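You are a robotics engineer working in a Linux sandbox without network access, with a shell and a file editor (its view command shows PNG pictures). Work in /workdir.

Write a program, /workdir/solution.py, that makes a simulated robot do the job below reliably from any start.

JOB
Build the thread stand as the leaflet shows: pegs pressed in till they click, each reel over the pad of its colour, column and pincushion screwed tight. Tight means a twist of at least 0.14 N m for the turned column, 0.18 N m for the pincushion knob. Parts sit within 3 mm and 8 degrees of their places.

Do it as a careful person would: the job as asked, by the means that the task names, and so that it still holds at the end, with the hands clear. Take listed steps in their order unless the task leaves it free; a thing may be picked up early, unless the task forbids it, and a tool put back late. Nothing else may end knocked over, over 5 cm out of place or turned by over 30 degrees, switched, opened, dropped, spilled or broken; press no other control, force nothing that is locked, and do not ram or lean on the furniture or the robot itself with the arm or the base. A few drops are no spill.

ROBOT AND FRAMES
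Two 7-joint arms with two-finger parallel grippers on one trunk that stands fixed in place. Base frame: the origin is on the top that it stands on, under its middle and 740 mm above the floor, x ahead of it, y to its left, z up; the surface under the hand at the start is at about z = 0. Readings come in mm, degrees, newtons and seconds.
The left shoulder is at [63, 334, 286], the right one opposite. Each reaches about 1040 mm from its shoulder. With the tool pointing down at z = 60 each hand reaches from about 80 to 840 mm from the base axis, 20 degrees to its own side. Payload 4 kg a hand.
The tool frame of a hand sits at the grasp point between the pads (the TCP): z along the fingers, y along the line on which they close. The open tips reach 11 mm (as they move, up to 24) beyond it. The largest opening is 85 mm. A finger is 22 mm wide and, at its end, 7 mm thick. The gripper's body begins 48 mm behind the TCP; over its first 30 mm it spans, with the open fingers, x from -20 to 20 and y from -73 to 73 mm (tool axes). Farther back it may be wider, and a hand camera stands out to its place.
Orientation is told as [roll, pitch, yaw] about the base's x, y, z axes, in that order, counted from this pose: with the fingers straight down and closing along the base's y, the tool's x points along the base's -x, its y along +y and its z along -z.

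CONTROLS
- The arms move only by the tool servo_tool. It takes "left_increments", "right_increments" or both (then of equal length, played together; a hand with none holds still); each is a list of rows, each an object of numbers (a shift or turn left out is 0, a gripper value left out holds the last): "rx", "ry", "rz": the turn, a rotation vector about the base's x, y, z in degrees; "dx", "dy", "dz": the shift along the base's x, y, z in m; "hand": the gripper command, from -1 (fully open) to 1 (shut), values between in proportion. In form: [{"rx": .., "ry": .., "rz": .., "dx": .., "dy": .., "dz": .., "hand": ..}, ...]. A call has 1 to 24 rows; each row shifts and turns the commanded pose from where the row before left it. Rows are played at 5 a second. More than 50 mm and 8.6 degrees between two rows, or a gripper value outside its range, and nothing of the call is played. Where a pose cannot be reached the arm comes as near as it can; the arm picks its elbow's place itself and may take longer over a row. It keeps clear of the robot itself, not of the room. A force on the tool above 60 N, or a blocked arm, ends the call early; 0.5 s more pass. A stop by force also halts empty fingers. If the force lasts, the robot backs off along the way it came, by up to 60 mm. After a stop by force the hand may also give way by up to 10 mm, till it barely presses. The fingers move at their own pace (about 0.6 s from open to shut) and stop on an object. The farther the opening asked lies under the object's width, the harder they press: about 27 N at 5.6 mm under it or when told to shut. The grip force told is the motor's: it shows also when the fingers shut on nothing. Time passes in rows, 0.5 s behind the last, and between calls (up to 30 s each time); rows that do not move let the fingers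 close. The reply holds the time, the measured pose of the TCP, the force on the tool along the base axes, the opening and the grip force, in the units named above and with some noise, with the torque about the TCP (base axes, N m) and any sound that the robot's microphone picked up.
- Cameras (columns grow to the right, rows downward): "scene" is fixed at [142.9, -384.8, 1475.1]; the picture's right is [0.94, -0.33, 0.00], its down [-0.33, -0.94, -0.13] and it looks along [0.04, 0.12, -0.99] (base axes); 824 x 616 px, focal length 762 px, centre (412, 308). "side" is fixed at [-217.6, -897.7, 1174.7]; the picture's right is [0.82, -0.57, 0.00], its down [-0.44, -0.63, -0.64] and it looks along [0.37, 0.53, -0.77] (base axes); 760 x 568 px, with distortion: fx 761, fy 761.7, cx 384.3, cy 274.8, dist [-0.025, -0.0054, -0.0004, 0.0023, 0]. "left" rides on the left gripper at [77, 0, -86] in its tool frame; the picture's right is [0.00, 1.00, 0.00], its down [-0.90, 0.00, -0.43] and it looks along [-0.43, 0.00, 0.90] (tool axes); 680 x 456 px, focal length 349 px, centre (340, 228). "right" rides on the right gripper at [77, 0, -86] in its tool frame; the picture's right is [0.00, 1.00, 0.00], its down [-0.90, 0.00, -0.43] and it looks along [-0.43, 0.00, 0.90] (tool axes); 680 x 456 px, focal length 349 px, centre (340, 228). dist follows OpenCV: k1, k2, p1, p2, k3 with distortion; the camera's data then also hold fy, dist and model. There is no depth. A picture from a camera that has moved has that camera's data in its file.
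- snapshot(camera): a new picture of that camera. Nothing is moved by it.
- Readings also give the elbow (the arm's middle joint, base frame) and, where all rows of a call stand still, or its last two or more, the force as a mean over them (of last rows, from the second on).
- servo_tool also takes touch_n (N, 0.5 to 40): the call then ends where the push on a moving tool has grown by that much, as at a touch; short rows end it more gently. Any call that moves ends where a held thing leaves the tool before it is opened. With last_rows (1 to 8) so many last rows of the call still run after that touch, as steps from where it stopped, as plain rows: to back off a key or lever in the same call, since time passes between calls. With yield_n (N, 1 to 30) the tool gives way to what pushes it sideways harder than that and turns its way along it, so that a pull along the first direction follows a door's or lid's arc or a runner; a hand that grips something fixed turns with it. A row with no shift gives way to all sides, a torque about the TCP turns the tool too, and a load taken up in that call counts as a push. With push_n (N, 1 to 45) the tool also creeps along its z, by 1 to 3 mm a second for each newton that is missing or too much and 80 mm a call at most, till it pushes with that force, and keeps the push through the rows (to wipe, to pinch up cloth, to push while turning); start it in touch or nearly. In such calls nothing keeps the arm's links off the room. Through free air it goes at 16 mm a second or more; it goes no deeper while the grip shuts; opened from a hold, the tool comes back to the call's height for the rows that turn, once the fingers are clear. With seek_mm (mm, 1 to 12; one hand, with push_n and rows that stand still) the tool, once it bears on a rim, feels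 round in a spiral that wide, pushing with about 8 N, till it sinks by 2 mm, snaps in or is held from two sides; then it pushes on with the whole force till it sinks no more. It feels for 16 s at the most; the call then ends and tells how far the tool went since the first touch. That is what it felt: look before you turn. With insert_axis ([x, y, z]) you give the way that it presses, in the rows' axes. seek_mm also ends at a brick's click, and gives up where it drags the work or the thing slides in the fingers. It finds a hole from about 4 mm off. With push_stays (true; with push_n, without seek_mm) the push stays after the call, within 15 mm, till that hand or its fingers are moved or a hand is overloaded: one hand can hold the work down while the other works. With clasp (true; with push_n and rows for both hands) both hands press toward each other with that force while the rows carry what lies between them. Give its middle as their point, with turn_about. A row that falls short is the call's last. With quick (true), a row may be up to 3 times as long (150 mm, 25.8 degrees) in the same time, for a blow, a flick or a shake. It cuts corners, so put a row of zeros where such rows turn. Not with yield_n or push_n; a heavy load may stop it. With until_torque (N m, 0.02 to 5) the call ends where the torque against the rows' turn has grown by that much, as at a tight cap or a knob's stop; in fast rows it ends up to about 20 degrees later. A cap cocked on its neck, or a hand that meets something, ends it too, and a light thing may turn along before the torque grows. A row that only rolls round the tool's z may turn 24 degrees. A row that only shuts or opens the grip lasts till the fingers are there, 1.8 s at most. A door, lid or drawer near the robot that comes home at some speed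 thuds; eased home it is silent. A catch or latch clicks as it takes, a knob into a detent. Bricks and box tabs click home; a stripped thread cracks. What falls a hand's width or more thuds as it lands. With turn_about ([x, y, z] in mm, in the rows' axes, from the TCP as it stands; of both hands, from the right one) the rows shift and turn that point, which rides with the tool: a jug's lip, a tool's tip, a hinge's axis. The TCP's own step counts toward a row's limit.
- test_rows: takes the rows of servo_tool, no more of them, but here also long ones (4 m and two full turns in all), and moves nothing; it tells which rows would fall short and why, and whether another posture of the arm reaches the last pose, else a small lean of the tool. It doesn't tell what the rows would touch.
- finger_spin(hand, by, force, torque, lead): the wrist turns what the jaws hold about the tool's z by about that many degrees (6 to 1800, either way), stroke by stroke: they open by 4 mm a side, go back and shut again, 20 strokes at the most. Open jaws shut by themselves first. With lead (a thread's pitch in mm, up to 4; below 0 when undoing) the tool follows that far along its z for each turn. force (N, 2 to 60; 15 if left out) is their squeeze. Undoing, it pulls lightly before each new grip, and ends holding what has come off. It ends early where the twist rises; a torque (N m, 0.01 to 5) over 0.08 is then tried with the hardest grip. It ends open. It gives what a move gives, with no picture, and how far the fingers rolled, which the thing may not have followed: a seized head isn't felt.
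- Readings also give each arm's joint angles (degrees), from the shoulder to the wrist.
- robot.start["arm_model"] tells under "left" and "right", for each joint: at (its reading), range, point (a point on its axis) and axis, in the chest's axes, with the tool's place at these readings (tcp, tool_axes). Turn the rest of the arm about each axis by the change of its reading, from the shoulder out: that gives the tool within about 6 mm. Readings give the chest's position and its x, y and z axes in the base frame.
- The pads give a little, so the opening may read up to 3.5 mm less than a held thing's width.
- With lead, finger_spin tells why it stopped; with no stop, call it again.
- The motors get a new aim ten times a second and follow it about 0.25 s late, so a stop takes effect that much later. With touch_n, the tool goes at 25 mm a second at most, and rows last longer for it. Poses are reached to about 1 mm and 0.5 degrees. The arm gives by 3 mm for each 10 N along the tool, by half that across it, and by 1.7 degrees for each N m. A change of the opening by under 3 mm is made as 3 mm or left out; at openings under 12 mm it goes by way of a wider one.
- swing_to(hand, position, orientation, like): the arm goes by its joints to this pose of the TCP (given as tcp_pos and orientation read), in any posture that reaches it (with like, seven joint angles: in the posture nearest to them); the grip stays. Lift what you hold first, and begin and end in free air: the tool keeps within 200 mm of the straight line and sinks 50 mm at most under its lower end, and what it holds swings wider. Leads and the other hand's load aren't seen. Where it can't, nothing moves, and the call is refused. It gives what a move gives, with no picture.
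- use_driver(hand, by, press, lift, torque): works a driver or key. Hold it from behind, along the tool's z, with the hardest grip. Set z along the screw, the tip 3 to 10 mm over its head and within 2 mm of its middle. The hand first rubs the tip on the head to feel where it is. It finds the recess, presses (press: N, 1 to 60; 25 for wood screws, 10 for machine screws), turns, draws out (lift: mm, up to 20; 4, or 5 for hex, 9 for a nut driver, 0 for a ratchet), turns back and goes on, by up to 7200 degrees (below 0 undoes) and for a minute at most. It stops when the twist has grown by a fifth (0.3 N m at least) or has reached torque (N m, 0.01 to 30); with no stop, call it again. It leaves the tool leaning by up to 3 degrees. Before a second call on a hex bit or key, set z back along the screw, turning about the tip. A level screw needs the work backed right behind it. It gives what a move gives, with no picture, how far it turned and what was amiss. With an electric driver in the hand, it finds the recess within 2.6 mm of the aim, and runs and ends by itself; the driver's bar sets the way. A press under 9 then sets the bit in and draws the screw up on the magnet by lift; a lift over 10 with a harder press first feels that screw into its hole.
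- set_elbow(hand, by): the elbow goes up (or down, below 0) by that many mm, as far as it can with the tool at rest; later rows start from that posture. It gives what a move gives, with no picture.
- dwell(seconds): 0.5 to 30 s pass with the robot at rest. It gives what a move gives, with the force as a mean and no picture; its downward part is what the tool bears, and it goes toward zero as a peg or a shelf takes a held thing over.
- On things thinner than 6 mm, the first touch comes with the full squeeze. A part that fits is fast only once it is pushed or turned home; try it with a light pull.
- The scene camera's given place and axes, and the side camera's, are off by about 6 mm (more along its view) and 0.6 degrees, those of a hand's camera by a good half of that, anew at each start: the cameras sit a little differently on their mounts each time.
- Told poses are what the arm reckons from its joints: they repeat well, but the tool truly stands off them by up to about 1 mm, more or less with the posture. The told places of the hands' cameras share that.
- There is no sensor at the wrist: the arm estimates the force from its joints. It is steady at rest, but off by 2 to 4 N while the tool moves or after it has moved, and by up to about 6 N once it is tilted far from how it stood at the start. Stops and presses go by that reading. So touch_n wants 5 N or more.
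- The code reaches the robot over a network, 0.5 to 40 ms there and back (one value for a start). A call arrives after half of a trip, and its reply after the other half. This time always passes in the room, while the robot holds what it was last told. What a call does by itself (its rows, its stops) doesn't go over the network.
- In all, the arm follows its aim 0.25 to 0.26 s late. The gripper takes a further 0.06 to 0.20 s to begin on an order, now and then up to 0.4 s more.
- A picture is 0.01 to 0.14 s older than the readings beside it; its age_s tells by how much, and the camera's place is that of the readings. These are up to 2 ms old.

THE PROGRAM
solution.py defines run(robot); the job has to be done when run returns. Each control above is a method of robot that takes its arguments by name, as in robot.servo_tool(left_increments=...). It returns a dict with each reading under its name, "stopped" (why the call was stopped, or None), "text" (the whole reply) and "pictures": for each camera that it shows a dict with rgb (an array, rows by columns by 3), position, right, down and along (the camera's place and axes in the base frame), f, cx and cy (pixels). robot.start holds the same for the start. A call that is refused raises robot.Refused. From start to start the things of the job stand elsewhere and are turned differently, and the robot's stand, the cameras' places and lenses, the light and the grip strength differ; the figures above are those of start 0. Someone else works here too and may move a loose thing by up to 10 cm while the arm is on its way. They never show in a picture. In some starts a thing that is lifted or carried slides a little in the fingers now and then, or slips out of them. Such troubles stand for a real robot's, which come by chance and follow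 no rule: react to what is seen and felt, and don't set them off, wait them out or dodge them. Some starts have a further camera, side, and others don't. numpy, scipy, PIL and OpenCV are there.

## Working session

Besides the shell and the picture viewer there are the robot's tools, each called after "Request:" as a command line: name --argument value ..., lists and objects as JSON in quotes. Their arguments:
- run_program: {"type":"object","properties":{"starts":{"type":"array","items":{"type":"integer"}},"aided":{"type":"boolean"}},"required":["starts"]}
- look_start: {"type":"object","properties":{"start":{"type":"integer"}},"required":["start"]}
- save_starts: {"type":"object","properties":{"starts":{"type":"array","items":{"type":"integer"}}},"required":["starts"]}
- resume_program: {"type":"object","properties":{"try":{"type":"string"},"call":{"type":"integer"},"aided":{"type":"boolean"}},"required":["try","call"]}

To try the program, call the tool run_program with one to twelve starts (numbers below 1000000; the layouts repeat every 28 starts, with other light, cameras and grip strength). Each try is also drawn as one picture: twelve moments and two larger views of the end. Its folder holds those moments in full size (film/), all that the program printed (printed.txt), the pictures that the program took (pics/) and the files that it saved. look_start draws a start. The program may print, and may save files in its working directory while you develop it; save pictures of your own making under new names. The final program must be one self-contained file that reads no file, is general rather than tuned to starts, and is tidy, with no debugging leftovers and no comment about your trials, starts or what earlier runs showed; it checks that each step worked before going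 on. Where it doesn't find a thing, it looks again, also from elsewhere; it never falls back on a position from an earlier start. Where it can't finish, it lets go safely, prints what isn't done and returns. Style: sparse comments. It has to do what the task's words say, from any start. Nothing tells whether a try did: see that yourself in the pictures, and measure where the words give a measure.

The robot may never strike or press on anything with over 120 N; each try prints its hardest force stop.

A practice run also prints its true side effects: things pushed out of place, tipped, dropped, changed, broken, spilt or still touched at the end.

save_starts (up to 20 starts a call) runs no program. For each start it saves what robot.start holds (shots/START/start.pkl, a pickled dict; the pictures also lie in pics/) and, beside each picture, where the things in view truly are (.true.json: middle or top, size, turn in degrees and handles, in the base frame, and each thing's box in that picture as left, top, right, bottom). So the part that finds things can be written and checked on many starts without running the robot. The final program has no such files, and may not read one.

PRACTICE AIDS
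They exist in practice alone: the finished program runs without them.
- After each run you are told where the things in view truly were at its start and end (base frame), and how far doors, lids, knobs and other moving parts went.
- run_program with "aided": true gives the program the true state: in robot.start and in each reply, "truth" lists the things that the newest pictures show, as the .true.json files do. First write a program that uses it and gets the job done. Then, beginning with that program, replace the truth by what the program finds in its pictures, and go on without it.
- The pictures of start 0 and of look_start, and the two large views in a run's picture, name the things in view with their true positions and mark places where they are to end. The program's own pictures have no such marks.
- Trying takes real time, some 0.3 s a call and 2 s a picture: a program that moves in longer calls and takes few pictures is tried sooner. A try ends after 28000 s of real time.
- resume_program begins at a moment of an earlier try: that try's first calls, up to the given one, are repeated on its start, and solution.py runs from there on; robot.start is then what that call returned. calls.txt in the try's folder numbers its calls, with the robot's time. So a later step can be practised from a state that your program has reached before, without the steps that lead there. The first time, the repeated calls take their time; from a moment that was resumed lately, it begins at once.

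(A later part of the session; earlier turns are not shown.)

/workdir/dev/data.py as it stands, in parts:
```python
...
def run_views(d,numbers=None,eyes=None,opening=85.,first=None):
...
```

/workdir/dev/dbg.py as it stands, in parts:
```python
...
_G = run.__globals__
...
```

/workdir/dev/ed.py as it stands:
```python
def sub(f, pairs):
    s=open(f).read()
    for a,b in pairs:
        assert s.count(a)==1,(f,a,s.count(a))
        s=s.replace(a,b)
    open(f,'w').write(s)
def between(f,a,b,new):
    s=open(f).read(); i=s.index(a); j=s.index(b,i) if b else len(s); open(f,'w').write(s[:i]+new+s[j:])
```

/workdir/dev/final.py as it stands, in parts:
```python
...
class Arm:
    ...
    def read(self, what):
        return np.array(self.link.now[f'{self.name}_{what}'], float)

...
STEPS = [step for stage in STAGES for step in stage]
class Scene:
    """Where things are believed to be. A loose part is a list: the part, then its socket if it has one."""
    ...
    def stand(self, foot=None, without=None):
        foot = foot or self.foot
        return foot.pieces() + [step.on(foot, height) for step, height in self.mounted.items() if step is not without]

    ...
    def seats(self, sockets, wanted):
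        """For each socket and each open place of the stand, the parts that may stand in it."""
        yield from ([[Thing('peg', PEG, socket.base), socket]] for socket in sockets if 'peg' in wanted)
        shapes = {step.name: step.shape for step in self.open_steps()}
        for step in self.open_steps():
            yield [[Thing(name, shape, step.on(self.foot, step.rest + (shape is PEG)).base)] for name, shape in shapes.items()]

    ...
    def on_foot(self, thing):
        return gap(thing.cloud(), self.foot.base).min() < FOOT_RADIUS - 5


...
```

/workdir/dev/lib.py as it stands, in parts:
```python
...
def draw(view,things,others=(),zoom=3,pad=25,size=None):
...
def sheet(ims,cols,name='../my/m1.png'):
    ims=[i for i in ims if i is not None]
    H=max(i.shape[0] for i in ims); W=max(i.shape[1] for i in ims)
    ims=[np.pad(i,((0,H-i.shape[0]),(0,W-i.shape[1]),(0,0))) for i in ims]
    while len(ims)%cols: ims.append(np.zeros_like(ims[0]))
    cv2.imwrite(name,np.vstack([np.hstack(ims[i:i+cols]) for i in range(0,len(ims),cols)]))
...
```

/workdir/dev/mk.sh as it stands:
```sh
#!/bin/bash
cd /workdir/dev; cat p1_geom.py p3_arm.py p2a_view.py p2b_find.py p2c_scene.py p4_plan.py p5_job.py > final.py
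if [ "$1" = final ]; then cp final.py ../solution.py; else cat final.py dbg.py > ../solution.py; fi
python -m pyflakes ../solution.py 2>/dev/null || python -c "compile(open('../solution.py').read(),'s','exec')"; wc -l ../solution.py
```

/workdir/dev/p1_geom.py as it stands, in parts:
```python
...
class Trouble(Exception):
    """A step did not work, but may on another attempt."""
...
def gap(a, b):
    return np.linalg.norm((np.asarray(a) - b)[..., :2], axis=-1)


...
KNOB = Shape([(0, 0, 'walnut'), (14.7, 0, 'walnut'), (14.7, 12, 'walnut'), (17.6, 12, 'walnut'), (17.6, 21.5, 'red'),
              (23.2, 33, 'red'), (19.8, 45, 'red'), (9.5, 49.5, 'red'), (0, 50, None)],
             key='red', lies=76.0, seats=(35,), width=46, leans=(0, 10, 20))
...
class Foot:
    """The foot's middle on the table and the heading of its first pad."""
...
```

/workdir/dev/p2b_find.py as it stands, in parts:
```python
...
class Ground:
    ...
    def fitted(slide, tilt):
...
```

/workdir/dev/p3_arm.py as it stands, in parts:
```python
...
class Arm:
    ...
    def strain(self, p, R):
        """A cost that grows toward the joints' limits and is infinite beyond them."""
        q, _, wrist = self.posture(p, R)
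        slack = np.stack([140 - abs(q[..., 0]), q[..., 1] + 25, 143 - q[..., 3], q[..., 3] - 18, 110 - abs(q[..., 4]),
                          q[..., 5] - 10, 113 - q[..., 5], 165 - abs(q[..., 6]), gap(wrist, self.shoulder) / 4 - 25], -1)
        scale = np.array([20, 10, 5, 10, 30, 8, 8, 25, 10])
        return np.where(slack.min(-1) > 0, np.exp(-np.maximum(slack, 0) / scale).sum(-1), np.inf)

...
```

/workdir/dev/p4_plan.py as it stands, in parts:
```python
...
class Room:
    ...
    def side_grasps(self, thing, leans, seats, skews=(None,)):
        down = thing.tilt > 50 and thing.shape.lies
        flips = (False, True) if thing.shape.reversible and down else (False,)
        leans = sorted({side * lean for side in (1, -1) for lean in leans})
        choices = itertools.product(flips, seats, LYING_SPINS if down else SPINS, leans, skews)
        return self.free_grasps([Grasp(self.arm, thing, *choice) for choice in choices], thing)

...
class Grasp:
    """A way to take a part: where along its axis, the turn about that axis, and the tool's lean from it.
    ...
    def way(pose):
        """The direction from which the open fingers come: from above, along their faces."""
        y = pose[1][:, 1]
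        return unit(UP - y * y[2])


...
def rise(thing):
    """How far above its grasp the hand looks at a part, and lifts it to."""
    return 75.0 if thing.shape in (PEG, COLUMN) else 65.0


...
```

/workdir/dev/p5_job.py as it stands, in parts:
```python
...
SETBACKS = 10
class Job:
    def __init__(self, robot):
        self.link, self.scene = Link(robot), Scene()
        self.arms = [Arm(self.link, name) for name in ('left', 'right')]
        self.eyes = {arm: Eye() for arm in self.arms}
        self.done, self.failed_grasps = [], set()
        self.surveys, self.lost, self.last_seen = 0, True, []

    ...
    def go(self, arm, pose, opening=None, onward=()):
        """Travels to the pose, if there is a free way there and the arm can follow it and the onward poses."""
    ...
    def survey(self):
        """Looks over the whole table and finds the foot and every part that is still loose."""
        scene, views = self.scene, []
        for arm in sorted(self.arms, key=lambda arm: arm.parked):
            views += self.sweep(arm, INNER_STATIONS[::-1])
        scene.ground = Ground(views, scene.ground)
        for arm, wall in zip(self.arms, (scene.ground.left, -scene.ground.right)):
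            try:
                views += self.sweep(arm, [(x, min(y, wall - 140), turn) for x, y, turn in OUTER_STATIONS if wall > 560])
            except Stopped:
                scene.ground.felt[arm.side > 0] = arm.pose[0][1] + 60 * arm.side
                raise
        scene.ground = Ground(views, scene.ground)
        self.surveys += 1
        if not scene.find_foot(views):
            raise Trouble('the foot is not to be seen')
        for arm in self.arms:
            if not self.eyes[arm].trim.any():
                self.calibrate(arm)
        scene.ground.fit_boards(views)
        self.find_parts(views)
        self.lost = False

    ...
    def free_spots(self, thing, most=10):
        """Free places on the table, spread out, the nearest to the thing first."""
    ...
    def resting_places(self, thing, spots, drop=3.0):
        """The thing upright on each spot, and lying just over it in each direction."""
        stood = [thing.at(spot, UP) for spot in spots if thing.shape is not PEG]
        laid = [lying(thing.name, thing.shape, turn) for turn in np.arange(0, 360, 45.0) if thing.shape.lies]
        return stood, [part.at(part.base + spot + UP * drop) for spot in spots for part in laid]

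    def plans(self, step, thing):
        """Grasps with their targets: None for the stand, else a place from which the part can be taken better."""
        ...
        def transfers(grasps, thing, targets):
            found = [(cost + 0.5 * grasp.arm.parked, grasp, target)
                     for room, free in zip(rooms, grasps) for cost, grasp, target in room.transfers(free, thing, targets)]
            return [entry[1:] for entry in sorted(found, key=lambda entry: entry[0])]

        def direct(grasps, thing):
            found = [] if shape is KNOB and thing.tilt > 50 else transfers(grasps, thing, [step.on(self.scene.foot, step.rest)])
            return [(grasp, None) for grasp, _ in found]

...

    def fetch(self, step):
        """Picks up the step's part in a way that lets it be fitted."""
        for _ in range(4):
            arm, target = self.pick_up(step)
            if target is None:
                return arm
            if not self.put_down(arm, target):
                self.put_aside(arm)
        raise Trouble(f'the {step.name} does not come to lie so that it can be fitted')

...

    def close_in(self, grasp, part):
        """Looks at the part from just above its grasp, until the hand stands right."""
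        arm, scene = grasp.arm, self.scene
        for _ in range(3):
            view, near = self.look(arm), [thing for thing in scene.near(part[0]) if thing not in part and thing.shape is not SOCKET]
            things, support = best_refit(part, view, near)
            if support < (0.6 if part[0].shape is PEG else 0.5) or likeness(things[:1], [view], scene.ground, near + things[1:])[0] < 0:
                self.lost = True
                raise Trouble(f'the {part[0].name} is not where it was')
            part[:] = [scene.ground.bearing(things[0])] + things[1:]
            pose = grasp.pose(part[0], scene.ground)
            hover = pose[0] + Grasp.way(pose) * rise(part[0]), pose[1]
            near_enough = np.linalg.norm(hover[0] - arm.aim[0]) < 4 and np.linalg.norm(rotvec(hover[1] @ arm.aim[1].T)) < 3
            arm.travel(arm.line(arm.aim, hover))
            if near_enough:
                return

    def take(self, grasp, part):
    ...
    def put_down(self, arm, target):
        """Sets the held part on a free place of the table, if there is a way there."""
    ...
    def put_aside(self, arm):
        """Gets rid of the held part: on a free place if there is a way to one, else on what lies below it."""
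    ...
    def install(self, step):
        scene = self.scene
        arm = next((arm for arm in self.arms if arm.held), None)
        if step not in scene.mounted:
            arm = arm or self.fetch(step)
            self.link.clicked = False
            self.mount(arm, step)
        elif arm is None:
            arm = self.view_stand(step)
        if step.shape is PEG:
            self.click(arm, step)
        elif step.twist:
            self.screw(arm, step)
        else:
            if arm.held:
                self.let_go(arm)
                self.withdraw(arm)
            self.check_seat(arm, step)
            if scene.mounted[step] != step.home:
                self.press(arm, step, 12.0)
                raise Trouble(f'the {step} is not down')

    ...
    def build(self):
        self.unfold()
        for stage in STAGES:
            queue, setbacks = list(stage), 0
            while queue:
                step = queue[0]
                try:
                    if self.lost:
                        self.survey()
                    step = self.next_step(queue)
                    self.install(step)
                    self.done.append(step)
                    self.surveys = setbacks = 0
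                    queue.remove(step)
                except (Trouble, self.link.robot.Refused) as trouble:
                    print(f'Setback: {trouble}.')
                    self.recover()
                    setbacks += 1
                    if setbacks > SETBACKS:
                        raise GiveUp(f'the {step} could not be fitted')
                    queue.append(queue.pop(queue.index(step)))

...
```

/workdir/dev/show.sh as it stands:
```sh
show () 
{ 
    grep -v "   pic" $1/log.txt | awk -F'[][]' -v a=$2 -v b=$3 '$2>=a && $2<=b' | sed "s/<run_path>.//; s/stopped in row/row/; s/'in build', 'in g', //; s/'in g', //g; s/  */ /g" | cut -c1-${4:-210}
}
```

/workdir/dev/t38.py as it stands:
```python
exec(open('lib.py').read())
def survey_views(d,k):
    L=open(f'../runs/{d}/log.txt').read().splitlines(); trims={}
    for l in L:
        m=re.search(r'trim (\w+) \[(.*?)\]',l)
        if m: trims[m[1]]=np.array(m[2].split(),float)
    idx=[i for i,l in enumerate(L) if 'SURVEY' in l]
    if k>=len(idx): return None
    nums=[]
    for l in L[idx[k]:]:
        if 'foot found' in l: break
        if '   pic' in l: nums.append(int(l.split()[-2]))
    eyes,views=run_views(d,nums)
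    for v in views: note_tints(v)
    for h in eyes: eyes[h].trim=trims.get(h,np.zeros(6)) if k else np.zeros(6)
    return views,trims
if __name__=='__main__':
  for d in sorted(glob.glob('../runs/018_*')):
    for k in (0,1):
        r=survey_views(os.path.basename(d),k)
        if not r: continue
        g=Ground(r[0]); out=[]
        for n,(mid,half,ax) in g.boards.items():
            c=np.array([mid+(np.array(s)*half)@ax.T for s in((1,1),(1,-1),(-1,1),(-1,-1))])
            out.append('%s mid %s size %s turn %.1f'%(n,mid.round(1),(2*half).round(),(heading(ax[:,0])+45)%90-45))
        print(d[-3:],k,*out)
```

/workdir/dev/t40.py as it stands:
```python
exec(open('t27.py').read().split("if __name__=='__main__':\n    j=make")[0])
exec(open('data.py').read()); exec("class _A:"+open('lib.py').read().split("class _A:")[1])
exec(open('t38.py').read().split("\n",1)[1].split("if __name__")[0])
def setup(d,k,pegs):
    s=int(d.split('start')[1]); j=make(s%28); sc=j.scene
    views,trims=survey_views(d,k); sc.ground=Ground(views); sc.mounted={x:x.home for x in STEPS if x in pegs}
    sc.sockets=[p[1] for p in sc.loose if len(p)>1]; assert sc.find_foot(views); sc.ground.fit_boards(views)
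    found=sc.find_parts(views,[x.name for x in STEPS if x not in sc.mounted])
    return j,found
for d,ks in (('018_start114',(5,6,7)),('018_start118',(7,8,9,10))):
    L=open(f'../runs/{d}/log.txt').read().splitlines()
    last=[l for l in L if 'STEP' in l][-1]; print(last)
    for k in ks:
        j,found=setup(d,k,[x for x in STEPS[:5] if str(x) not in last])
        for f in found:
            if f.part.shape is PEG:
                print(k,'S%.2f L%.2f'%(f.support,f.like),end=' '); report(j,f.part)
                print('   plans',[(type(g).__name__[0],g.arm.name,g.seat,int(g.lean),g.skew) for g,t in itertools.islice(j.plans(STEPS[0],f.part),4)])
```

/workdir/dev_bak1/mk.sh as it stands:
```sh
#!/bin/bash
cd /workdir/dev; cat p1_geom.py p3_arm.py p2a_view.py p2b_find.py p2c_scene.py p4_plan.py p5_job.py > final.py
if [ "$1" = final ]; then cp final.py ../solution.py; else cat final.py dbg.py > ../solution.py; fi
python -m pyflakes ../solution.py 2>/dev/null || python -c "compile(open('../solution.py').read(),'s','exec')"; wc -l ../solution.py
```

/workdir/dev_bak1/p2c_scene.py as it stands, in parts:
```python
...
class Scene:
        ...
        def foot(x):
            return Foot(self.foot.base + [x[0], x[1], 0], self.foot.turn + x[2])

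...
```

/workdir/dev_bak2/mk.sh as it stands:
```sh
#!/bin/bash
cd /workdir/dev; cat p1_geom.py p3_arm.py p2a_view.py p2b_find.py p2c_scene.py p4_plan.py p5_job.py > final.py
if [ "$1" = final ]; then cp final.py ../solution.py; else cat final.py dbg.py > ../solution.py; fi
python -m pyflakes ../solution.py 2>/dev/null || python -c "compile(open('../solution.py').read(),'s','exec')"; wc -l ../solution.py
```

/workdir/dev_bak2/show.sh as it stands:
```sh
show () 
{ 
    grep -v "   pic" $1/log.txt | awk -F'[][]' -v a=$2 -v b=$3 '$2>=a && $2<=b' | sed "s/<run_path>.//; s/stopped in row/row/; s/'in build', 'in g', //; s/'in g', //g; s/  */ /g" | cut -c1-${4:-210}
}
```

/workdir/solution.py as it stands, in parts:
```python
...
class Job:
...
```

```bash
cd /workdir/runs; python - <<'E'
import re,glob
for f in sorted(glob.glob('01[0-8]_*/log.txt')):
    L=[re.sub(' +',' ',l) for l in open(f).read().splitlines()]; inj=False; foot=''
    for i,l in enumerate(L):
        if 'STEP' in l: step=l.split('STEP')[1].split('call')[0]
        if ' foot foot' in l or 'foot found' in l: foot=re.findall(r'\[([-\d. ]+)\] t',l)[:1] or foot
        if ' refit' in l: src=re.findall(r'\[([-\d. ]+)\] t',l)[:1]; t0=l.split()[0]
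        if 'INJECT' in l: inj=True
        if 'TROUBLE' in l:
            if not inj and ('left t' in l or 'slipped' in l):
                at=next((re.search(r'\} \[([-\d. ]+)\]',x) for x in L[i::-1][:6] if re.search(r'\} \[([-\d. ]+)\]',x)),None)
                nxt=next((re.findall(r'\[([-\d. ]+)\] t([\d.]+)',x)[:1] for x in L[i:] if ' refit' in x and step.split()[0][:3] in x),None)
                print(f[:-8],step[:12],'from',src,t0,l.split()[0],'at',at and at[1],'foot',foot,'next',nxt, 'take' in l)
            inj=False
E
```

```text
010_start9  white reel  from ['204.4 195.9 30.1'] [381] [388] at 205.4 196. 115.7 foot ['295.8 -69.3 17.5'] next [('162.2 196.4 14.8', '91.0')] True
011_start70  dish  from [' 258.6 -576.9 14.4'] [638] [647] at  260.5 -577.4 101.3 foot [' 281.4 -218.8 17.5'] next [(' 257. -577.1 14.5', '0.4')] True
011_start75  dish  from [' 315.5 -440.8 14.6'] [555] [564] at  317.9 -441.1 100.9 foot ['272.4 -77. 17.5'] next [(' 314.8 -439.6 14.7', '0.1')] True
011_start76  white reel  from ['156.3 113. 22.9'] [362] [370] at 156.3 113.4 108.2 foot [' 349.3 -158.8 17.5'] next [('169.8 112.5 23. ', '0.0')] True
011_start76  column  from [' 298.9 -329.6 61.4'] [439] [447] at  300.1 -328.8 165.  foot [' 348.9 -158.2 17.5'] next [(' 297.6 -329.4 60.5', '0.7')] True
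014_start82  peg in the  from [' 238.4 -399.7 10.8'] [365] [377] at  159.1 -589.2 76.7 foot [' 309.1 -152. 17.5'] next [(' 224.4 -530.1 41.8', '2.6')] False
014_start85  peg in the  from ['175. -79.1 43.1'] [152] [162] at 240.8 42.2 193.6 foot ['267.4 188.7 17.5'] next [(' 174.7 -130.7 41.6', '0.8')] False
014_start85  peg in the  from ['93.9 0.4 2.7'] [433] [444] at 322.3 -66.3 178.9 foot ['267.2 187.1 17.5'] next [('306.2 -16. 11.8', '89.5')] False
015_start93  peg in the  from [' 299.7 -228.8 61.4'] [432] [439] at  298.5 -229.1 166.  foot ['296.2 -68.4 17.5'] next None True
015_start98  peg in the  from [' 248.4 -380.7 62. '] [396] [404] at  248.5 -379.9 164.5 foot [' 280.8 -218.5 17.5'] next None True
017_start103  dish  from [' 315.3 -442.3 15.2'] [586] [596] at  296.2 -290. 185.8 foot ['272.3 -76.6 17.5'] next [(' 297.6 -352.4 14.9', '0.2')] False
017_start105  blue reel  from ['162.1 24.5 22.5'] [389] [399] at 254.6 -56.3 158.5 foot [' 320.1 -185.4 17.5'] next [('146.1 5.6 15.8', '89.9')] False
017_start106  dish  from [' 298.2 -586.3 12.5'] [732] [740] at  294.4 -572.7 185.5 foot [' 289.3 -161.8 17.5'] next [(' 297.7 -587.7 12.4', '6.3')] False
017_start106  dish  from [' 297.7 -587.7 12.4'] [780] [786] at  294. -593.4 97.5 foot [' 289.9 -161.6 17.5'] next [(' 295.7 -587.9 13.4', '1.6')] True
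017_start106  dish  from [' 238.4 -645.9 7.1'] [868] [877] at  260.7 -529. 184.1 foot [' 289.8 -161.7 17.5'] next [(' 248.9 -584.1 13. ', '6.8')] False
017_start109  knob  from [' 334.3 -520.4 20.6'] [765] [777] at  273.7 -231.9 141.2 foot ['291.5 -70.3 17.5'] next [(' 313.9 -268.2 32.5', '0.6')] False
018_start104  column  from ['146.2 -51.3 11.4'] [694] [822] at 304.9 280.7 309.6 foot [' 349.2 -157.9 17.5'] next [('222.4 401.6 12.3', '90.5')] False
018_start114  peg in the  from [' 223.8 -429. 41.6'] [324] [334] at  293.8 -121.7 170.  foot ['290.7 -70.4 17.5'] next [('371.1 34.9 3.1', '89.2')] False
```

```bash
cd /workdir/dev; cat > /tmp/e.py <<'E'
exec(open('ed.py').read())
between('p5_job.py',"    def fetch(self, step):","    def close_in(",'''    def clearings(self, thing, stuck):
        """Grasps with targets that take a standing part away from one that cannot be reached."""
        stood, _ = self.resting_places(thing, [spot for spot in self.free_spots(thing, 16) if gap(spot, stuck.middle) > 170])
        for room in (self.room(arm, thing) for arm in self.arms):
            grasps = room.side_grasps(thing, thing.shape.leans, thing.shape.seats[:1])
            yield from (entry[1:] for entry in room.transfers(grasps, thing, stood))

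    def options(self, step):
        """Parts with grasps and targets: the step's own, then those that stand in their way."""
        scene = self.scene
        parts = [part for part in scene.loose if part[0].name == step.name]
        for part in sorted(parts, key=lambda part: (not scene.on_foot(part[0]), part[0].tilt > 50, gap(part[0].base, scene.foot.base))):
            yield from ((part, *plan) for plan in self.plans(step, part[0]))
        for stuck, *_ in parts:
            for part in sorted(scene.loose, key=lambda part: gap(part[0].middle, stuck.middle)):
                if part not in parts and part[0].tilt < 20 and gap(part[0].middle, stuck.middle) < 130:
                    yield from ((part, *plan) for plan in self.clearings(part[0], stuck))
        self.lost = True
        raise Trouble(f'the {step.name} is ' + ('out of reach' if parts else 'not to be seen'))

    def fetch(self, step):
        """Picks up the step's part in a way that lets it be fitted."""
        for _ in range(6):
            arm, target = self.pick_up(step)
            if target is None:
                return arm
            if not self.put_down(arm, target):
                self.put_aside(arm)
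        raise Trouble(f'the {step.name} does not come to lie so that it can be fitted')

    def pick_up(self, step):
        for part, grasp, target in self.options(step):
            key = step, grasp.arm.name, grasp.flip, grasp.seat, grasp.spin, grasp.lean, grasp.skew, tuple(part[0].middle // 30)
            pose = grasp.pose(part[0], self.scene.ground)
            hover = pose[0] + Grasp.way(pose) * rise(part[0]), pose[1]
            if key not in self.failed_grasps and self.go(grasp.arm, hover, grasp.gape, [pose]):
                self.last_seen = [part[0].middle]
                self.close_in(grasp, part)
                self.failed_grasps.add(key)
                self.take(grasp, part)
                self.failed_grasps.remove(key)
                return grasp.arm, target

''')
sub('p5_job.py',[("""        arm = next((arm for arm in self.arms if arm.held), None)
        if step not in scene.mounted:
""","""        for arm in self.arms:
            if arm.held and arm.held.name != step.name:
                self.put_aside(arm)
        arm = next((arm for arm in self.arms if arm.held), None)
        if step not in scene.mounted:
""")])
sub('t40.py',[("""        for f in found:
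""","""        step=next(x for x in STEPS[:5] if str(x) in last); j.notes=[]
        try: j.install(step)
        except Trouble as e: print(e)
        print(k,j.notes)
        for f in []:
""")])
E
python /tmp/e.py; OMP_NUM_THREADS=1 timeout 550 python t40.py 2>&1 | cut -c1-260; cd ../runs; . ../dev/show.sh; grep "trim\|TROUBLE\|foot found\|INJECT" 018_start104/log.txt | sed "s/<run_path>.//; s/\['in.*//; s/  */ /g" | cut -c1-130; grep "  foot foot" 018_start104/log.txt | sed "s/.*turn//" | tr '\n' ' '; cat 018_start104/pics/*_left.json | head -c 900
```

```text
[987] STEP peg in the white pad call 568
5 ['col:l0', 'STAND', 'peg*:El0', 'RELAY', 'peg*:r-45']
6 ['col:l0', 'STAND', 'peg*:El0', 'RELAY', 'NOROUTE-go-pick_up', 'NOROUTE-go-pick_up', 'NOROUTE-go-pick_up', 'NOROUTE-go-pick_up', 'peg*:r75', 'RELAY', 'peg*:l-30']
7 ['col:l0', 'STAND', 'peg*:El0', 'RELAY', 'peg*:r-45']
[1938] STEP peg in the blue pad call 913
7 ['peg:l20']
8 ['peg*:El-15', 'RELAY', 'peg*:l60']
9 ['peg*:El0', 'RELAY', 'peg*:l60']
10 ['peg*:El-15', 'RELAY', 'peg*:l60']
[40] foot found True foot [ 349.3 -153.4 17.5] t0.0 err [-0.7 5.6 -0.5] tt0 [0.5, 0.5]
[62] trim left [ 2.1 -1.1 1.8 0.2 0.2 0.1] [0.93, 0.93]
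[86] trim right [ 3.2 -1.7 4.4 -0. 0. -0.1] [0.9, 0.9]
[412] INJECT drop column [ 300.9 -327.9 166. ]
[413] TROUBLE Stopped: injected 
[437] foot found True foot [ 349.3 -157.8 17.5] t0.0 err [-0.7 1.2 -0.5] tt0 [0.71, 0.71]
[466] TROUBLE Trouble: the left arm fell short 
[494] foot found True foot [ 348.7 -158.1 17.5] t0.0 err [-1.3 0.9 -0.5] tt0 [0.68, 0.68]
[508] INJECT drop column [ 349.2 -158.8 144.8]
[509] TROUBLE Stopped: injected 
[535] foot found True foot [ 349.4 -158. 17.5] t0.0 err [-0.6 1. -0.5] tt0 [0.66, 0.66]
[589] TROUBLE Trouble: the column is not where it was 
[612] foot found True foot [ 349.3 -157.8 17.5] t0.0 err [-0.7 1.2 -0.5] tt0 [0.73, 0.73]
[708] TROUBLE Trouble: the foot is not where it was 
[742] foot found True foot [ 349. -157.9 17.5] t0.0 err [-1. 1.1 -0.5] tt0 [0.64, 0.64]
[761] TROUBLE Trouble: the foot is not where it was 
[793] foot found True foot [ 349.2 -157.9 17.5] t0.0 err [-0.8 1.1 -0.5] tt0 [0.71, 0.72]
[807] TROUBLE Trouble: the foot is not where it was 
[822] TROUBLE Stopped: the left arm stopped in row 6 (left hand): the held thing left the tool 
[845] foot found True foot [ 349.4 -157.7 17.5] t0.0 err [-0.6 1.3 -0.5] tt0 [0.72, 0.72]
[1065] INJECT drop dish [ 320.5 -557.5 101.3]
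[1066] TROUBLE Stopped: injected 
[1091] foot found True foot [ 349.1 -157.8 17.5] t0.0 err [-0.9 1.2 -0.5] tt0 [0.7, 0.7]
 100.1 [0.89]  100.1 [0.9]  100.2 [0.91]  100.1 [0.91]  99.8 [0.88]  99.9 [0.9]  99.9 [0.88]  99.8 [0.9]  99.9 [0.88]  99.8 [0.87]  99.8 [0.86]  99.9 [0.84]  99.9 [0.83]  99.8 [0.86]  99.9 [0.86]  99.8 [0.84]  99.9 [0.79]  99.8 [0.38, 0.39, 0.18, 0.22, 0.37]  99.6 [0.36, 0.38, 0.18, 0.24, 0.33]  99.8 [0.37, 0.38, 0.19, 0.24, 0.37]  99.8 [0.59, 0.21, 0.33, 0.57, 0.59]  99.8 [0.76]  99.7 [0.78]  99.9 [0.76]  99.9 [0.75, 0.34, 0.3, 0.24, 0.31]  99.9 [0.78]  99.7 [0.81] {"position": [297.8, -29.5, 419.6], "right": [0.001, 1.0, 0.0008], "down": [0.9032, -0.0013, 0.4293], "along": [0.4293, 0.0003, -0.9032], "f": 349.0, "cx": 340.0, "cy": 228.0, "age_s": 0.04}{"position": [303.8, 69.2, 396.8], "right": [-0.258, -0.9661, -0.0014], "down": [-0.8709, 0.2319, 0.4333], "along": [-0.4183, 0.113, -0.9012], "f": 349.0, "cx": 340.0, "cy": 228.0, "age_s": 0.043}{"position": [434.6, 69.7, 395.6], "right": [-0.2566, -0.9665, -0.0009], "down": [-0.8707, 0.2307, 0.4342], "along": [-0.4195, 0.1122, -0.9008], "f": 349.0, "cx": 340.0, "cy": 228.0, "age_s": 0.023}{"position": [380.9, 279.5, 396.4], "right": [-0.0043, -1.0, -0.0011], "down": [-0.9029, 0.0033, 0.43], "along": [-0.4299, 0.003, -0.9029], "f": 349.0, "cx": 340.0, "cy": 228.0, "age_s": 0.038}{"position": [437.2, 278.6, 396.7], "right": [-0.0056, -1.0, -0.0019], "down": [-0.9025, 0.0043, 0.4308], "along": [-0.4308
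```

```bash
cd /workdir/runs; . ../dev/show.sh; show 018_start104 680 709 170; show 018_start104 440 467 200; cd ../dev; cat > t41.py <<'E'
exec(open('t38.py').read().split("if __name__")[0]); exec(open('p5_job.py').read())
d='018_start104'; L=open(f'../runs/{d}/log.txt').read().splitlines(); _,trims=survey_views(d,1); ims=[]
for t in (708,761):
    i=[k for k,l in enumerate(L) if l.startswith(f'[{t}]') and '  held' in l][0]
    eyes,(v,)=run_views(d,[int(L[i-1].split()[-2])],opening=24); v.eye.trim=trims[v.name]
    sc=Scene(); sc.foot=Foot([349.3,-157.9,0],99.8); sc.mounted={s:s.home for s in STEPS[:10]}
    ims.append(draw(v,sc.stand(),zoom=2,pad=60))
sheet(ims,2)
E
python t41.py
```

```text
[685] #414 swing_to r {} [ 227.5 -553.8 270.4] F [-1.5 -0.5 0.3] Tz -0.06 w 14.1 
[694] grasp left spin 180.0 lean -60 False 72 q [ 51. 51. -29. 82. 8. 78. 146.]
[694] refit column [146.2 -51.3 11.4] t89.5 err [-0.8 -0.3 -0.6] tt90 S0.82 moved [ 1.2 -1.3 -0.8] 2
[699] #419 servo_tool l {'touch_n': 7.0} [162.9 -66.2 26.8] F [ 0.7 -0.8 1.8] Tz 0.13 w 37.6 
[708] carried [ 349.3 -157.8 27. ] spin 180.0 w 24.9 q [92. 49. 5. 99. 71. 61. 38.]
[708] held column [ 349.9 -157. 114. ] t1.7 err [ 0.9 -1. 0. ] tt1 base [60.3 -1. 50.9] was [60. 0. 52.] tilt -61.5 S0.73 8
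[708] foot foot [ 349.3 -157.8 17.5] t0.0 err [-0.7 1.2 -0.5] tt0 turn 99.8 [0.38, 0.39, 0.18, 0.22, 0.37]
[708] TROUBLE Trouble: the foot is not where it was ['in install', 'in mount', 'in aim_at']
[455] grasp left spin 240.0 lean 0 False 72 q [ 68. 67. -12. 19. 11. 94. -2.]
[455] refit column [ 298.9 -327.5 61.3] t3.0 err [-1.1 1.5 -1.7] tt0 S0.72 moved [-1.8 0.1 -0.7] 2
[456] refit column [ 299.3 -327.6 61.6] t3.4 err [-0.7 1.4 -1.4] tt0 S0.73 moved [ 0.3 -0.1 -0.7] 2
[461] #296 servo_tool l {'touch_n': 7.0} [ 299.4 -326.7 90.5] F [ 1.5 -1.2 2.3] Tz 0.16 w 37.6 
[466] TROUBLE Trouble: the left arm fell short ['in install', 'in fetch', 'in pick_up', 'in take', 'in _tv', 'in travel']
[467] SURVEY call 303
```

View /workdir/my/m1.png

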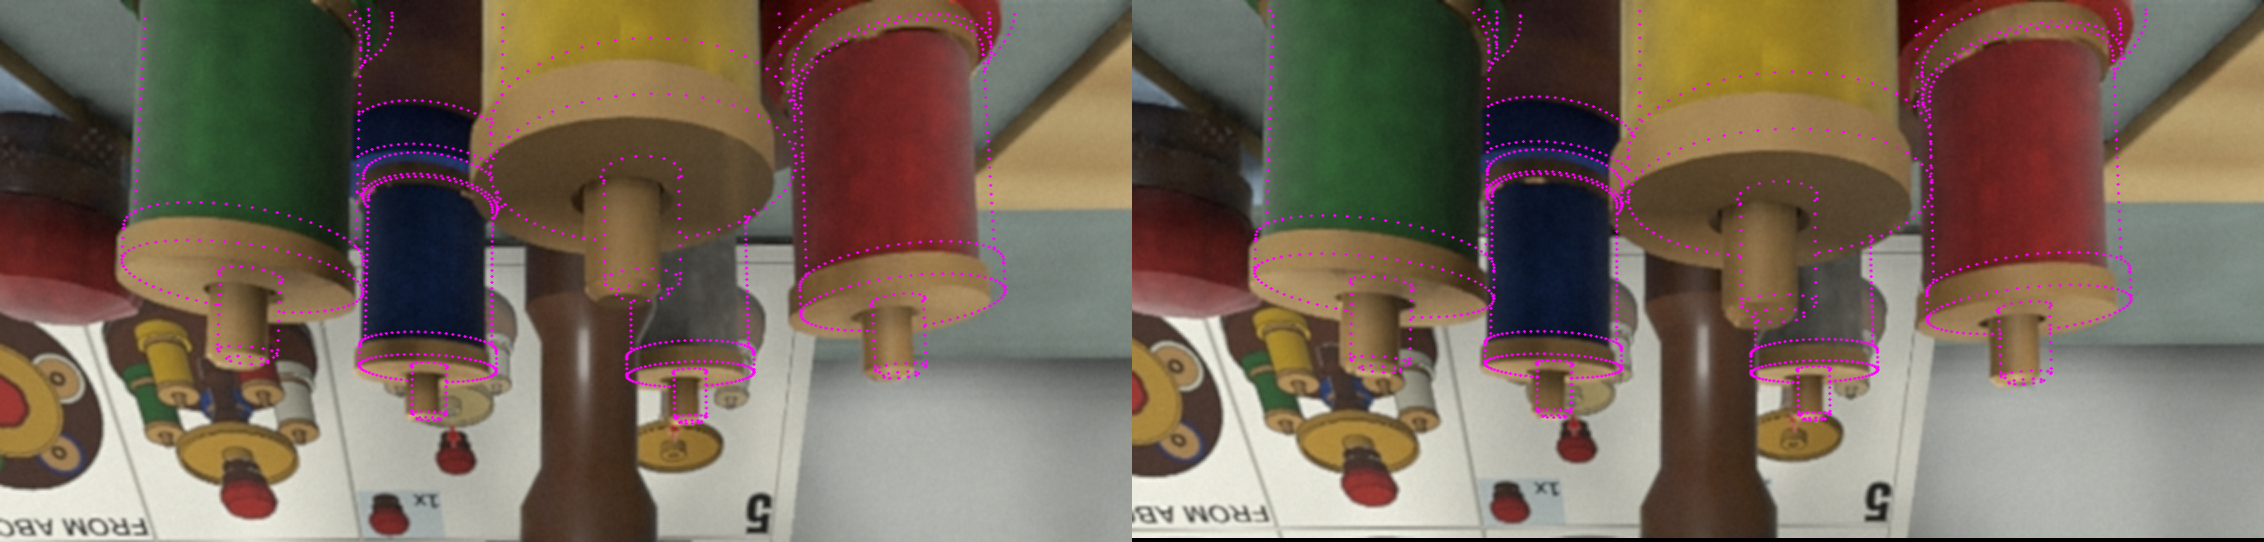

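```bash
cd /workdir/dev; cat > /tmp/e.py <<'E'
exec(open('ed.py').read())
sub('p5_job.py',[("found = [] if shape is KNOB and thing.tilt > 50 else","found = [] if step.twist and thing.tilt > 50 else"),
("if arm.held and arm.held.name != step.name:","if arm.held and (arm.held.name != step.name or self.setbacks > 1):"),
("self.surveys, self.lost, self.last_seen = 0, True, []","self.surveys, self.setbacks, self.lost, self.last_seen = 0, 0, True, []"),
("            queue, setbacks = list(stage), 0\n","            queue = list(stage)\n"),
("self.surveys = setbacks = 0","self.surveys = self.setbacks = 0"),
("""                    setbacks += 1
                    if setbacks > SETBACKS:""","""                    self.setbacks += 1
                    if self.setbacks > SETBACKS:""")])
sub('p3_arm.py',[("q[..., 3] - 18,","q[..., 3] - 23,")])
E
python /tmp/e.py; ./mk.sh; export OMP_NUM_THREADS=1 OPENBLAS_NUM_THREADS=1; (timeout 560 python fake.py $(seq 0 13) > f1.out 2>&1 &) ; timeout 560 python fake.py $(seq 14 27) > f2.out 2>&1; sleep 15; cat f1.out f2.out | sed 's/peg:[lr][-0-9]* //g; s/\(red\|yel\|gre\|blu\|whi\):[lr][-0-9]* //g' | cut -c1-170
```

```text
2082 ../solution.py
0 col:r-10 regrip dis:r0 kno:r0 7s
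1 col:r0 dis:r-15 kno:r0 6s
2 blu*:r-30 whi*:r-45 col:l0 dis:r-8 kno:r0 6s
3 blu*:l60 STAND col:l0 dis:r-8 kno:r0 10s
4 col:l0 dis:r-8 kno:l0 7s
5 whi*:r-45 col:r-10 regrip dis:r-8 kno:r0 6s
6 gre*:r-60 col:l0 dis:r-15 kno:r-10 regrip 7s
7 whi*:r60 STAND col:l0 dis:r-15 kno:r-10 regrip 12s
8 blu*:r-45 col:r-10 regrip dis:r0 kno:r0 7s
9 col:l0 dis:r-8 kno:r0 8s
10 yel*:l60 STAND col:r0 dis:r-8 kno:r0 8s
11 col:l0 dis:r-15 kno:r-10 regrip 9s
12 col:r-10 regrip dis:r-8 kno:r0 8s
13 blu*:r-45 col:r-10 regrip dis:r-8 kno:r0 7s
14 yel*:l60 STAND col:l10 regrip dis:r-8 kno:r0 13s
15 col:l0 dis:l8 kno:l0 7s
16 red*:l75 RELAY red*:l60 STAND col:r0 dis:r-15 kno:r0 14s
17 yel*:r60 STAND col:l0 dis:r-8 kno:r0 13s
18 gre*:r-45 STAND col:l0 dis:l0 kno:l0 13s
19 col:l0 dis:r-8 kno:r0 7s
20 col:r-10 regrip dis:r0 kno:r0 7s
21 gre*:l60 STAND whi*:r-45 col:r-10 regrip dis:r0 kno:r0 11s
22 blu*:r-45 col:r-10 regrip dis:r0 kno:r0 7s
23 col:r0 dis:r-15 kno:r0 7s
24 col:r0 dis:r-8 kno:r0 7s
25 col:l0 dis:r-8 kno:r0 8s
26 col:r-10 regrip dis:r-8 kno:r-10 regrip 8s
27 gre*:r60 STAND col:l0 dis:r-8 kno:r0 13s
```

```bash
cd /workdir/dev; cat e6.py; cd ../runs; grep "STEP\|TROUBLE" 018_start114/log.txt | sed -n '1,16p' | cut -c1-80; grep "STEP\|TROUBLE" 018_start118/log.txt | sed -n '1,26p' | cut -c1-80; awk '$2>=478 && $2<=490' 018_start114/calls.txt | head -8; awk '$2>=945 && $2<=955' 018_start118/calls.txt | head -5; head -3 018_start114/calls.txt
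```

```text
def run(robot):
    np.set_printoptions(precision=2,suppress=True,linewidth=200)
    s=dict(robot.start)
    if 'arm_model' not in s: s['arm_model']={'left':{'point':[[60,330,0]]},'right':{'point':[[60,-330,0]]}}
    robot.start.update(s)
    link=Link(robot); A={h:Arm(link,h) for h in ('left','right')}
    a=A['right']; a.aim=a.pose
    base=np.array([349.6,-159.2,22.]); turn=heading(base-a.shoulder)
    pose=upright(base+UP*(72+tip_reach(24.7)-12),turn)
    a.travel(a.line(a.aim,(np.append(a.aim[0][:2],230),a.aim[1])))
    t=link.now['time_s']; a.swing(a.aim); print('swing',link.now['time_s']-t,a.read('joint angles'))
    a.travel(a.arc(a.aim,(np.append(base[:2],230),pose[1])),38)
    print('over',a.read('joint angles'),'astray %.0f'%a.elbow_astray())
    a.travel(a.line(a.aim,pose)); a.settle(pose,np.zeros(3))
    def series(tag,steps):
        print(tag,end=' ')
        for k in steps:
            a.follow([(a.aim[0],about(UP,k)@a.aim[1])]); r=link.call('dwell',seconds=0.6)
            print('%.0f:%.2f'%(heading(a.pose[1][:,0])-turn,r['right_torque'][2]),end=' ')
        print()
    series('free ccw',[2.]*5); series('free cw',[-2.]*5)
    print('w',a.jaws(0.0),a.read('grasp_force'))
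    series('grip ccw',[2.]*5+[5.]*12); series('grip cw',[-5.]*12+[-2.]*12)
    for tq in (0.25,0.4,0.6,0.9):
        r=a.spin(by=90,lead=PITCH,torque=tq); print(tq,[l for l in r['text'].splitlines() if l.startswith(('fingers','strokes','stopped','heard'))],a.read('joint angles')[6])
[90] STEP peg in the red pad call 49
[138] STEP peg in the yellow pad call 70
[154] TROUBLE <run_path>.Stopped: injected ['in build', 'in g', 'in install', 'i
[188] STEP peg in the green pad call 109
[226] TROUBLE <run_path>.Stopped: injected ['in build', 'in g', 'in install', 'i
[264] STEP peg in the blue pad call 151
[316] STEP peg in the white pad call 172
[334] TROUBLE <run_path>.Stopped: the right arm stopped in row 12 (right hand): 
[359] STEP peg in the yellow pad call 207
[420] STEP peg in the green pad call 232
[483] STEP peg in the white pad call 279
[483] TROUBLE <run_path>.Trouble: the peg is out of reach ['in build', 'in g', '
[516] STEP peg in the white pad call 307
[516] TROUBLE <run_path>.Trouble: the peg is out of reach ['in build', 'in g', '
[570] STEP peg in the white pad call 336
[570] TROUBLE <run_path>.Trouble: the peg is out of reach ['in build', 'in g', '
[88] STEP peg in the red pad call 46
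[137] STEP peg in the yellow pad call 68
[168] TROUBLE <run_path>.Trouble: the peg in the yellow pad is not in its place 
[223] STEP peg in the green pad call 122
[248] TROUBLE <run_path>.Trouble: the fingers met something on the way to the pe
[328] STEP peg in the blue pad call 169
[348] TROUBLE <run_path>.Trouble: the peg is not where it was ['in build', 'in g
[376] STEP peg in the white pad call 196
[397] TROUBLE <run_path>.Trouble: the peg is not where it was ['in build', 'in g
[514] STEP peg in the yellow pad call 253
[547] TROUBLE <run_path>.Stopped: injected ['in build', 'in g', 'in install', 'i
[604] STEP peg in the green pad call 295
[628] TROUBLE <run_path>.Trouble: the peg is not where it was ['in build', 'in g
[657] STEP peg in the blue pad call 322
[682] TROUBLE <run_path>.Trouble: the fingers met something on the way to the pe
[804] STEP peg in the white pad call 380
[849] STEP peg in the yellow pad call 401
[875] STEP peg in the green pad call 416
[949] STEP peg in the blue pad call 464
[949] TROUBLE <run_path>.Trouble: the peg is not to be seen ['in build', 'in g',
[1060] STEP peg in the blue pad call 516
[1060] TROUBLE <run_path>.Trouble: the peg is not to be seen ['in build', 'in g'
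[1180] STEP peg in the blue pad call 567
[1180] TROUBLE <run_path>.Trouble: the peg is not to be seen ['in build', 'in g'
[1265] STEP peg in the blue pad call 609
[1265] TROUBLE <run_path>.Trouble: the peg is not to be seen ['in build', 'in g'
295 478.4 s servo_tool
296 479.1 s servo_tool
297 480.9 s servo_tool
298 482.0 s servo_tool
299 483.4 s servo_tool
300 486.1 s servo_tool
301 489.3 s servo_tool
516 945.6 s servo_tool
517 947.1 s servo_tool
518 948.5 s servo_tool
519 949.4 s servo_tool
520 950.7 s servo_tool
1 1.3 s servo_tool
2 4.2 s servo_tool
3 11.5 s swing_to
```

```bash
cd /workdir/dev; cat > res.py <<'E'

# ---- resume
_init = Job.__init__
def _i(self, robot):
    if 'arm_model' not in robot.start: robot.start['arm_model'] = {'left': {'point': [[60, 330, 0]]}, 'right': {'point': [[60, -330, 0]]}}
    _init(self, robot)
    for s in STEPS:
        if PRESET(s): self.scene.mounted[s] = s.home; self.done.append(s)
    self.unfold = self.recover
    def build(_b=self.build):
        keep = _G['STAGES']
        class Stages(tuple):
            def __iter__(s):
                import sys
                if sys._getframe(1).f_code.co_name == 'build': return iter([[x for x in st if not PRESET(x)] for st in keep[:UPTO]])
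                return iter(keep)
        _G['STAGES'] = Stages(keep); _b()
    self.build = build
Job.__init__ = _i
E
./mk.sh; cat res.py >> ../solution.py; echo "PRESET = lambda s: s.shape is PEG and s.pad != 'white'; UPTO = 1" >> ../solution.py
```

```text
2082 ../solution.py
```

Request:
resume_program --try "018_start114" --call 299 --aided true

```text
start 114: the program crashed; ended at 483 s after 0 calls; force stops 0; side effects: none; picture: runs/020_start114/film.png
truly, at the start (base frame, mm): thread stand foot middle [292.0, -70.0, 18.0], turned 73.0 degrees; red cotton reel middle [359.0, 211.0, 31.0], turned -113.0 degrees; yellow cotton reel middle [160.0, 235.0, 23.0], turned 95.0 degrees; green cotton reel middle [377.0, 280.0, 31.0], turned 133.0 degrees; blue cotton reel middle [157.0, 174.0, 15.0], turned 78.0 degrees; white cotton reel middle [164.0, 298.0, 15.0], turned -95.0 degrees; pin dish middle [302.0, -451.0, 16.0], turned -89.0 degrees; wooden peg middle [225.0, -230.0, 42.0], turned -90.0 degrees; wooden peg middle [225.0, -280.0, 42.0], turned -90.0 degrees; wooden peg middle [225.0, -330.0, 42.0], turned -90.0 degrees; wooden peg middle [225.0, -380.0, 42.0], turned -90.0 degrees; wooden peg middle [225.0, -430.0, 42.0], turned -90.0 degrees; turned column middle [300.0, -230.0, 63.0], turned -90.0 degrees; pincushion knob middle [391.0, -220.0, 33.0], turned -128.0 degrees; thread stand leaflet middle [603.0, -21.0, 133.0], turned -84.0 degrees; thread stand board middle [330.0, -330.0, 12.0], turned -90.0 degrees
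truly, at the end (base frame, mm): thread stand foot middle [292.0, -70.0, 18.0], turned 73.0 degrees; red cotton reel middle [359.0, 211.0, 31.0], turned -113.0 degrees; yellow cotton reel middle [160.0, 235.0, 23.0], turned 95.0 degrees; green cotton reel middle [377.0, 280.0, 31.0], turned 133.0 degrees; blue cotton reel middle [157.0, 174.0, 15.0], turned 78.0 degrees; white cotton reel middle [164.0, 298.0, 15.0], turned -95.0 degrees; pin dish middle [301.0, -450.0, 16.0], turned -90.0 degrees; wooden peg middle [344.0, -86.0, 56.0], turned -104.0 degrees; wooden peg middle [324.0, -25.0, 56.0], turned 119.0 degrees; wooden peg middle [259.0, -25.0, 56.0], turned -88.0 degrees; wooden peg middle [240.0, -87.0, 56.0], turned -40.0 degrees; wooden peg middle [338.0, -183.0, 4.0], turned 101.0 degrees; turned column middle [300.0, -229.0, 63.0], turned -90.0 degrees; pincushion knob middle [391.0, -220.0, 33.0], turned -129.0 degrees; reel board middle [330.0, 200.0, 9.0], turned -90.0 degrees; thread stand board middle [329.0, -329.0, 12.0], turned -90.0 degrees
ine 2099, in build
    _G['STAGES'] = Stages(keep); _b()
                                 ~~^^
  File "solution.py", line 1971, in build
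    self.unfold()
    ~~~~~~~~~~~^^
  File "solution.py", line 2048, in g
    if before: before(*a, **k)
               ~~~~~~^^^^^^^^^
  File "solution.py", line 2076, in <lambda>
    _wrap(Job, 'recover', before=lambda j: LOG('TROUBLE', traceback.format_exc().splitlines()[-1], [l.split(', ')[-1] for l in traceback.format_exc().splitlines() if 'File' in l]))
                                           ~~~^^^^^^^^^^^^^^^^^^^^^^^^^^^^^^^^^^^^^^^^^^^^^^^^^^^^^^^^^^^^^^^^^^^^^^^^^^^^^^^^^^^^^^^^^^^^^^^^^^^^^^^^^^^^^^^^^^^^^^^^^^^^^^^^^^^^^
  File "solution.py", line 2020, in LOG
    def LOG(*a): print('[%.0f]' % _S['link'].now['time_s'], *a, file=_log)
                                  ^^^^^^^^^^^^^^
AttributeError: 'NoneType' object has no attribute 'now'

Traceback (most recent call last):
  File "solution.py", line 2082, in run
    print('sim %.0f s, real %.0f s' % (_S['link'].now['time_s'], _time.time() - t0))
                                       ^^^^^^^^^^^^^^
AttributeError: 'NoneType' object has no attribute 'now'
```

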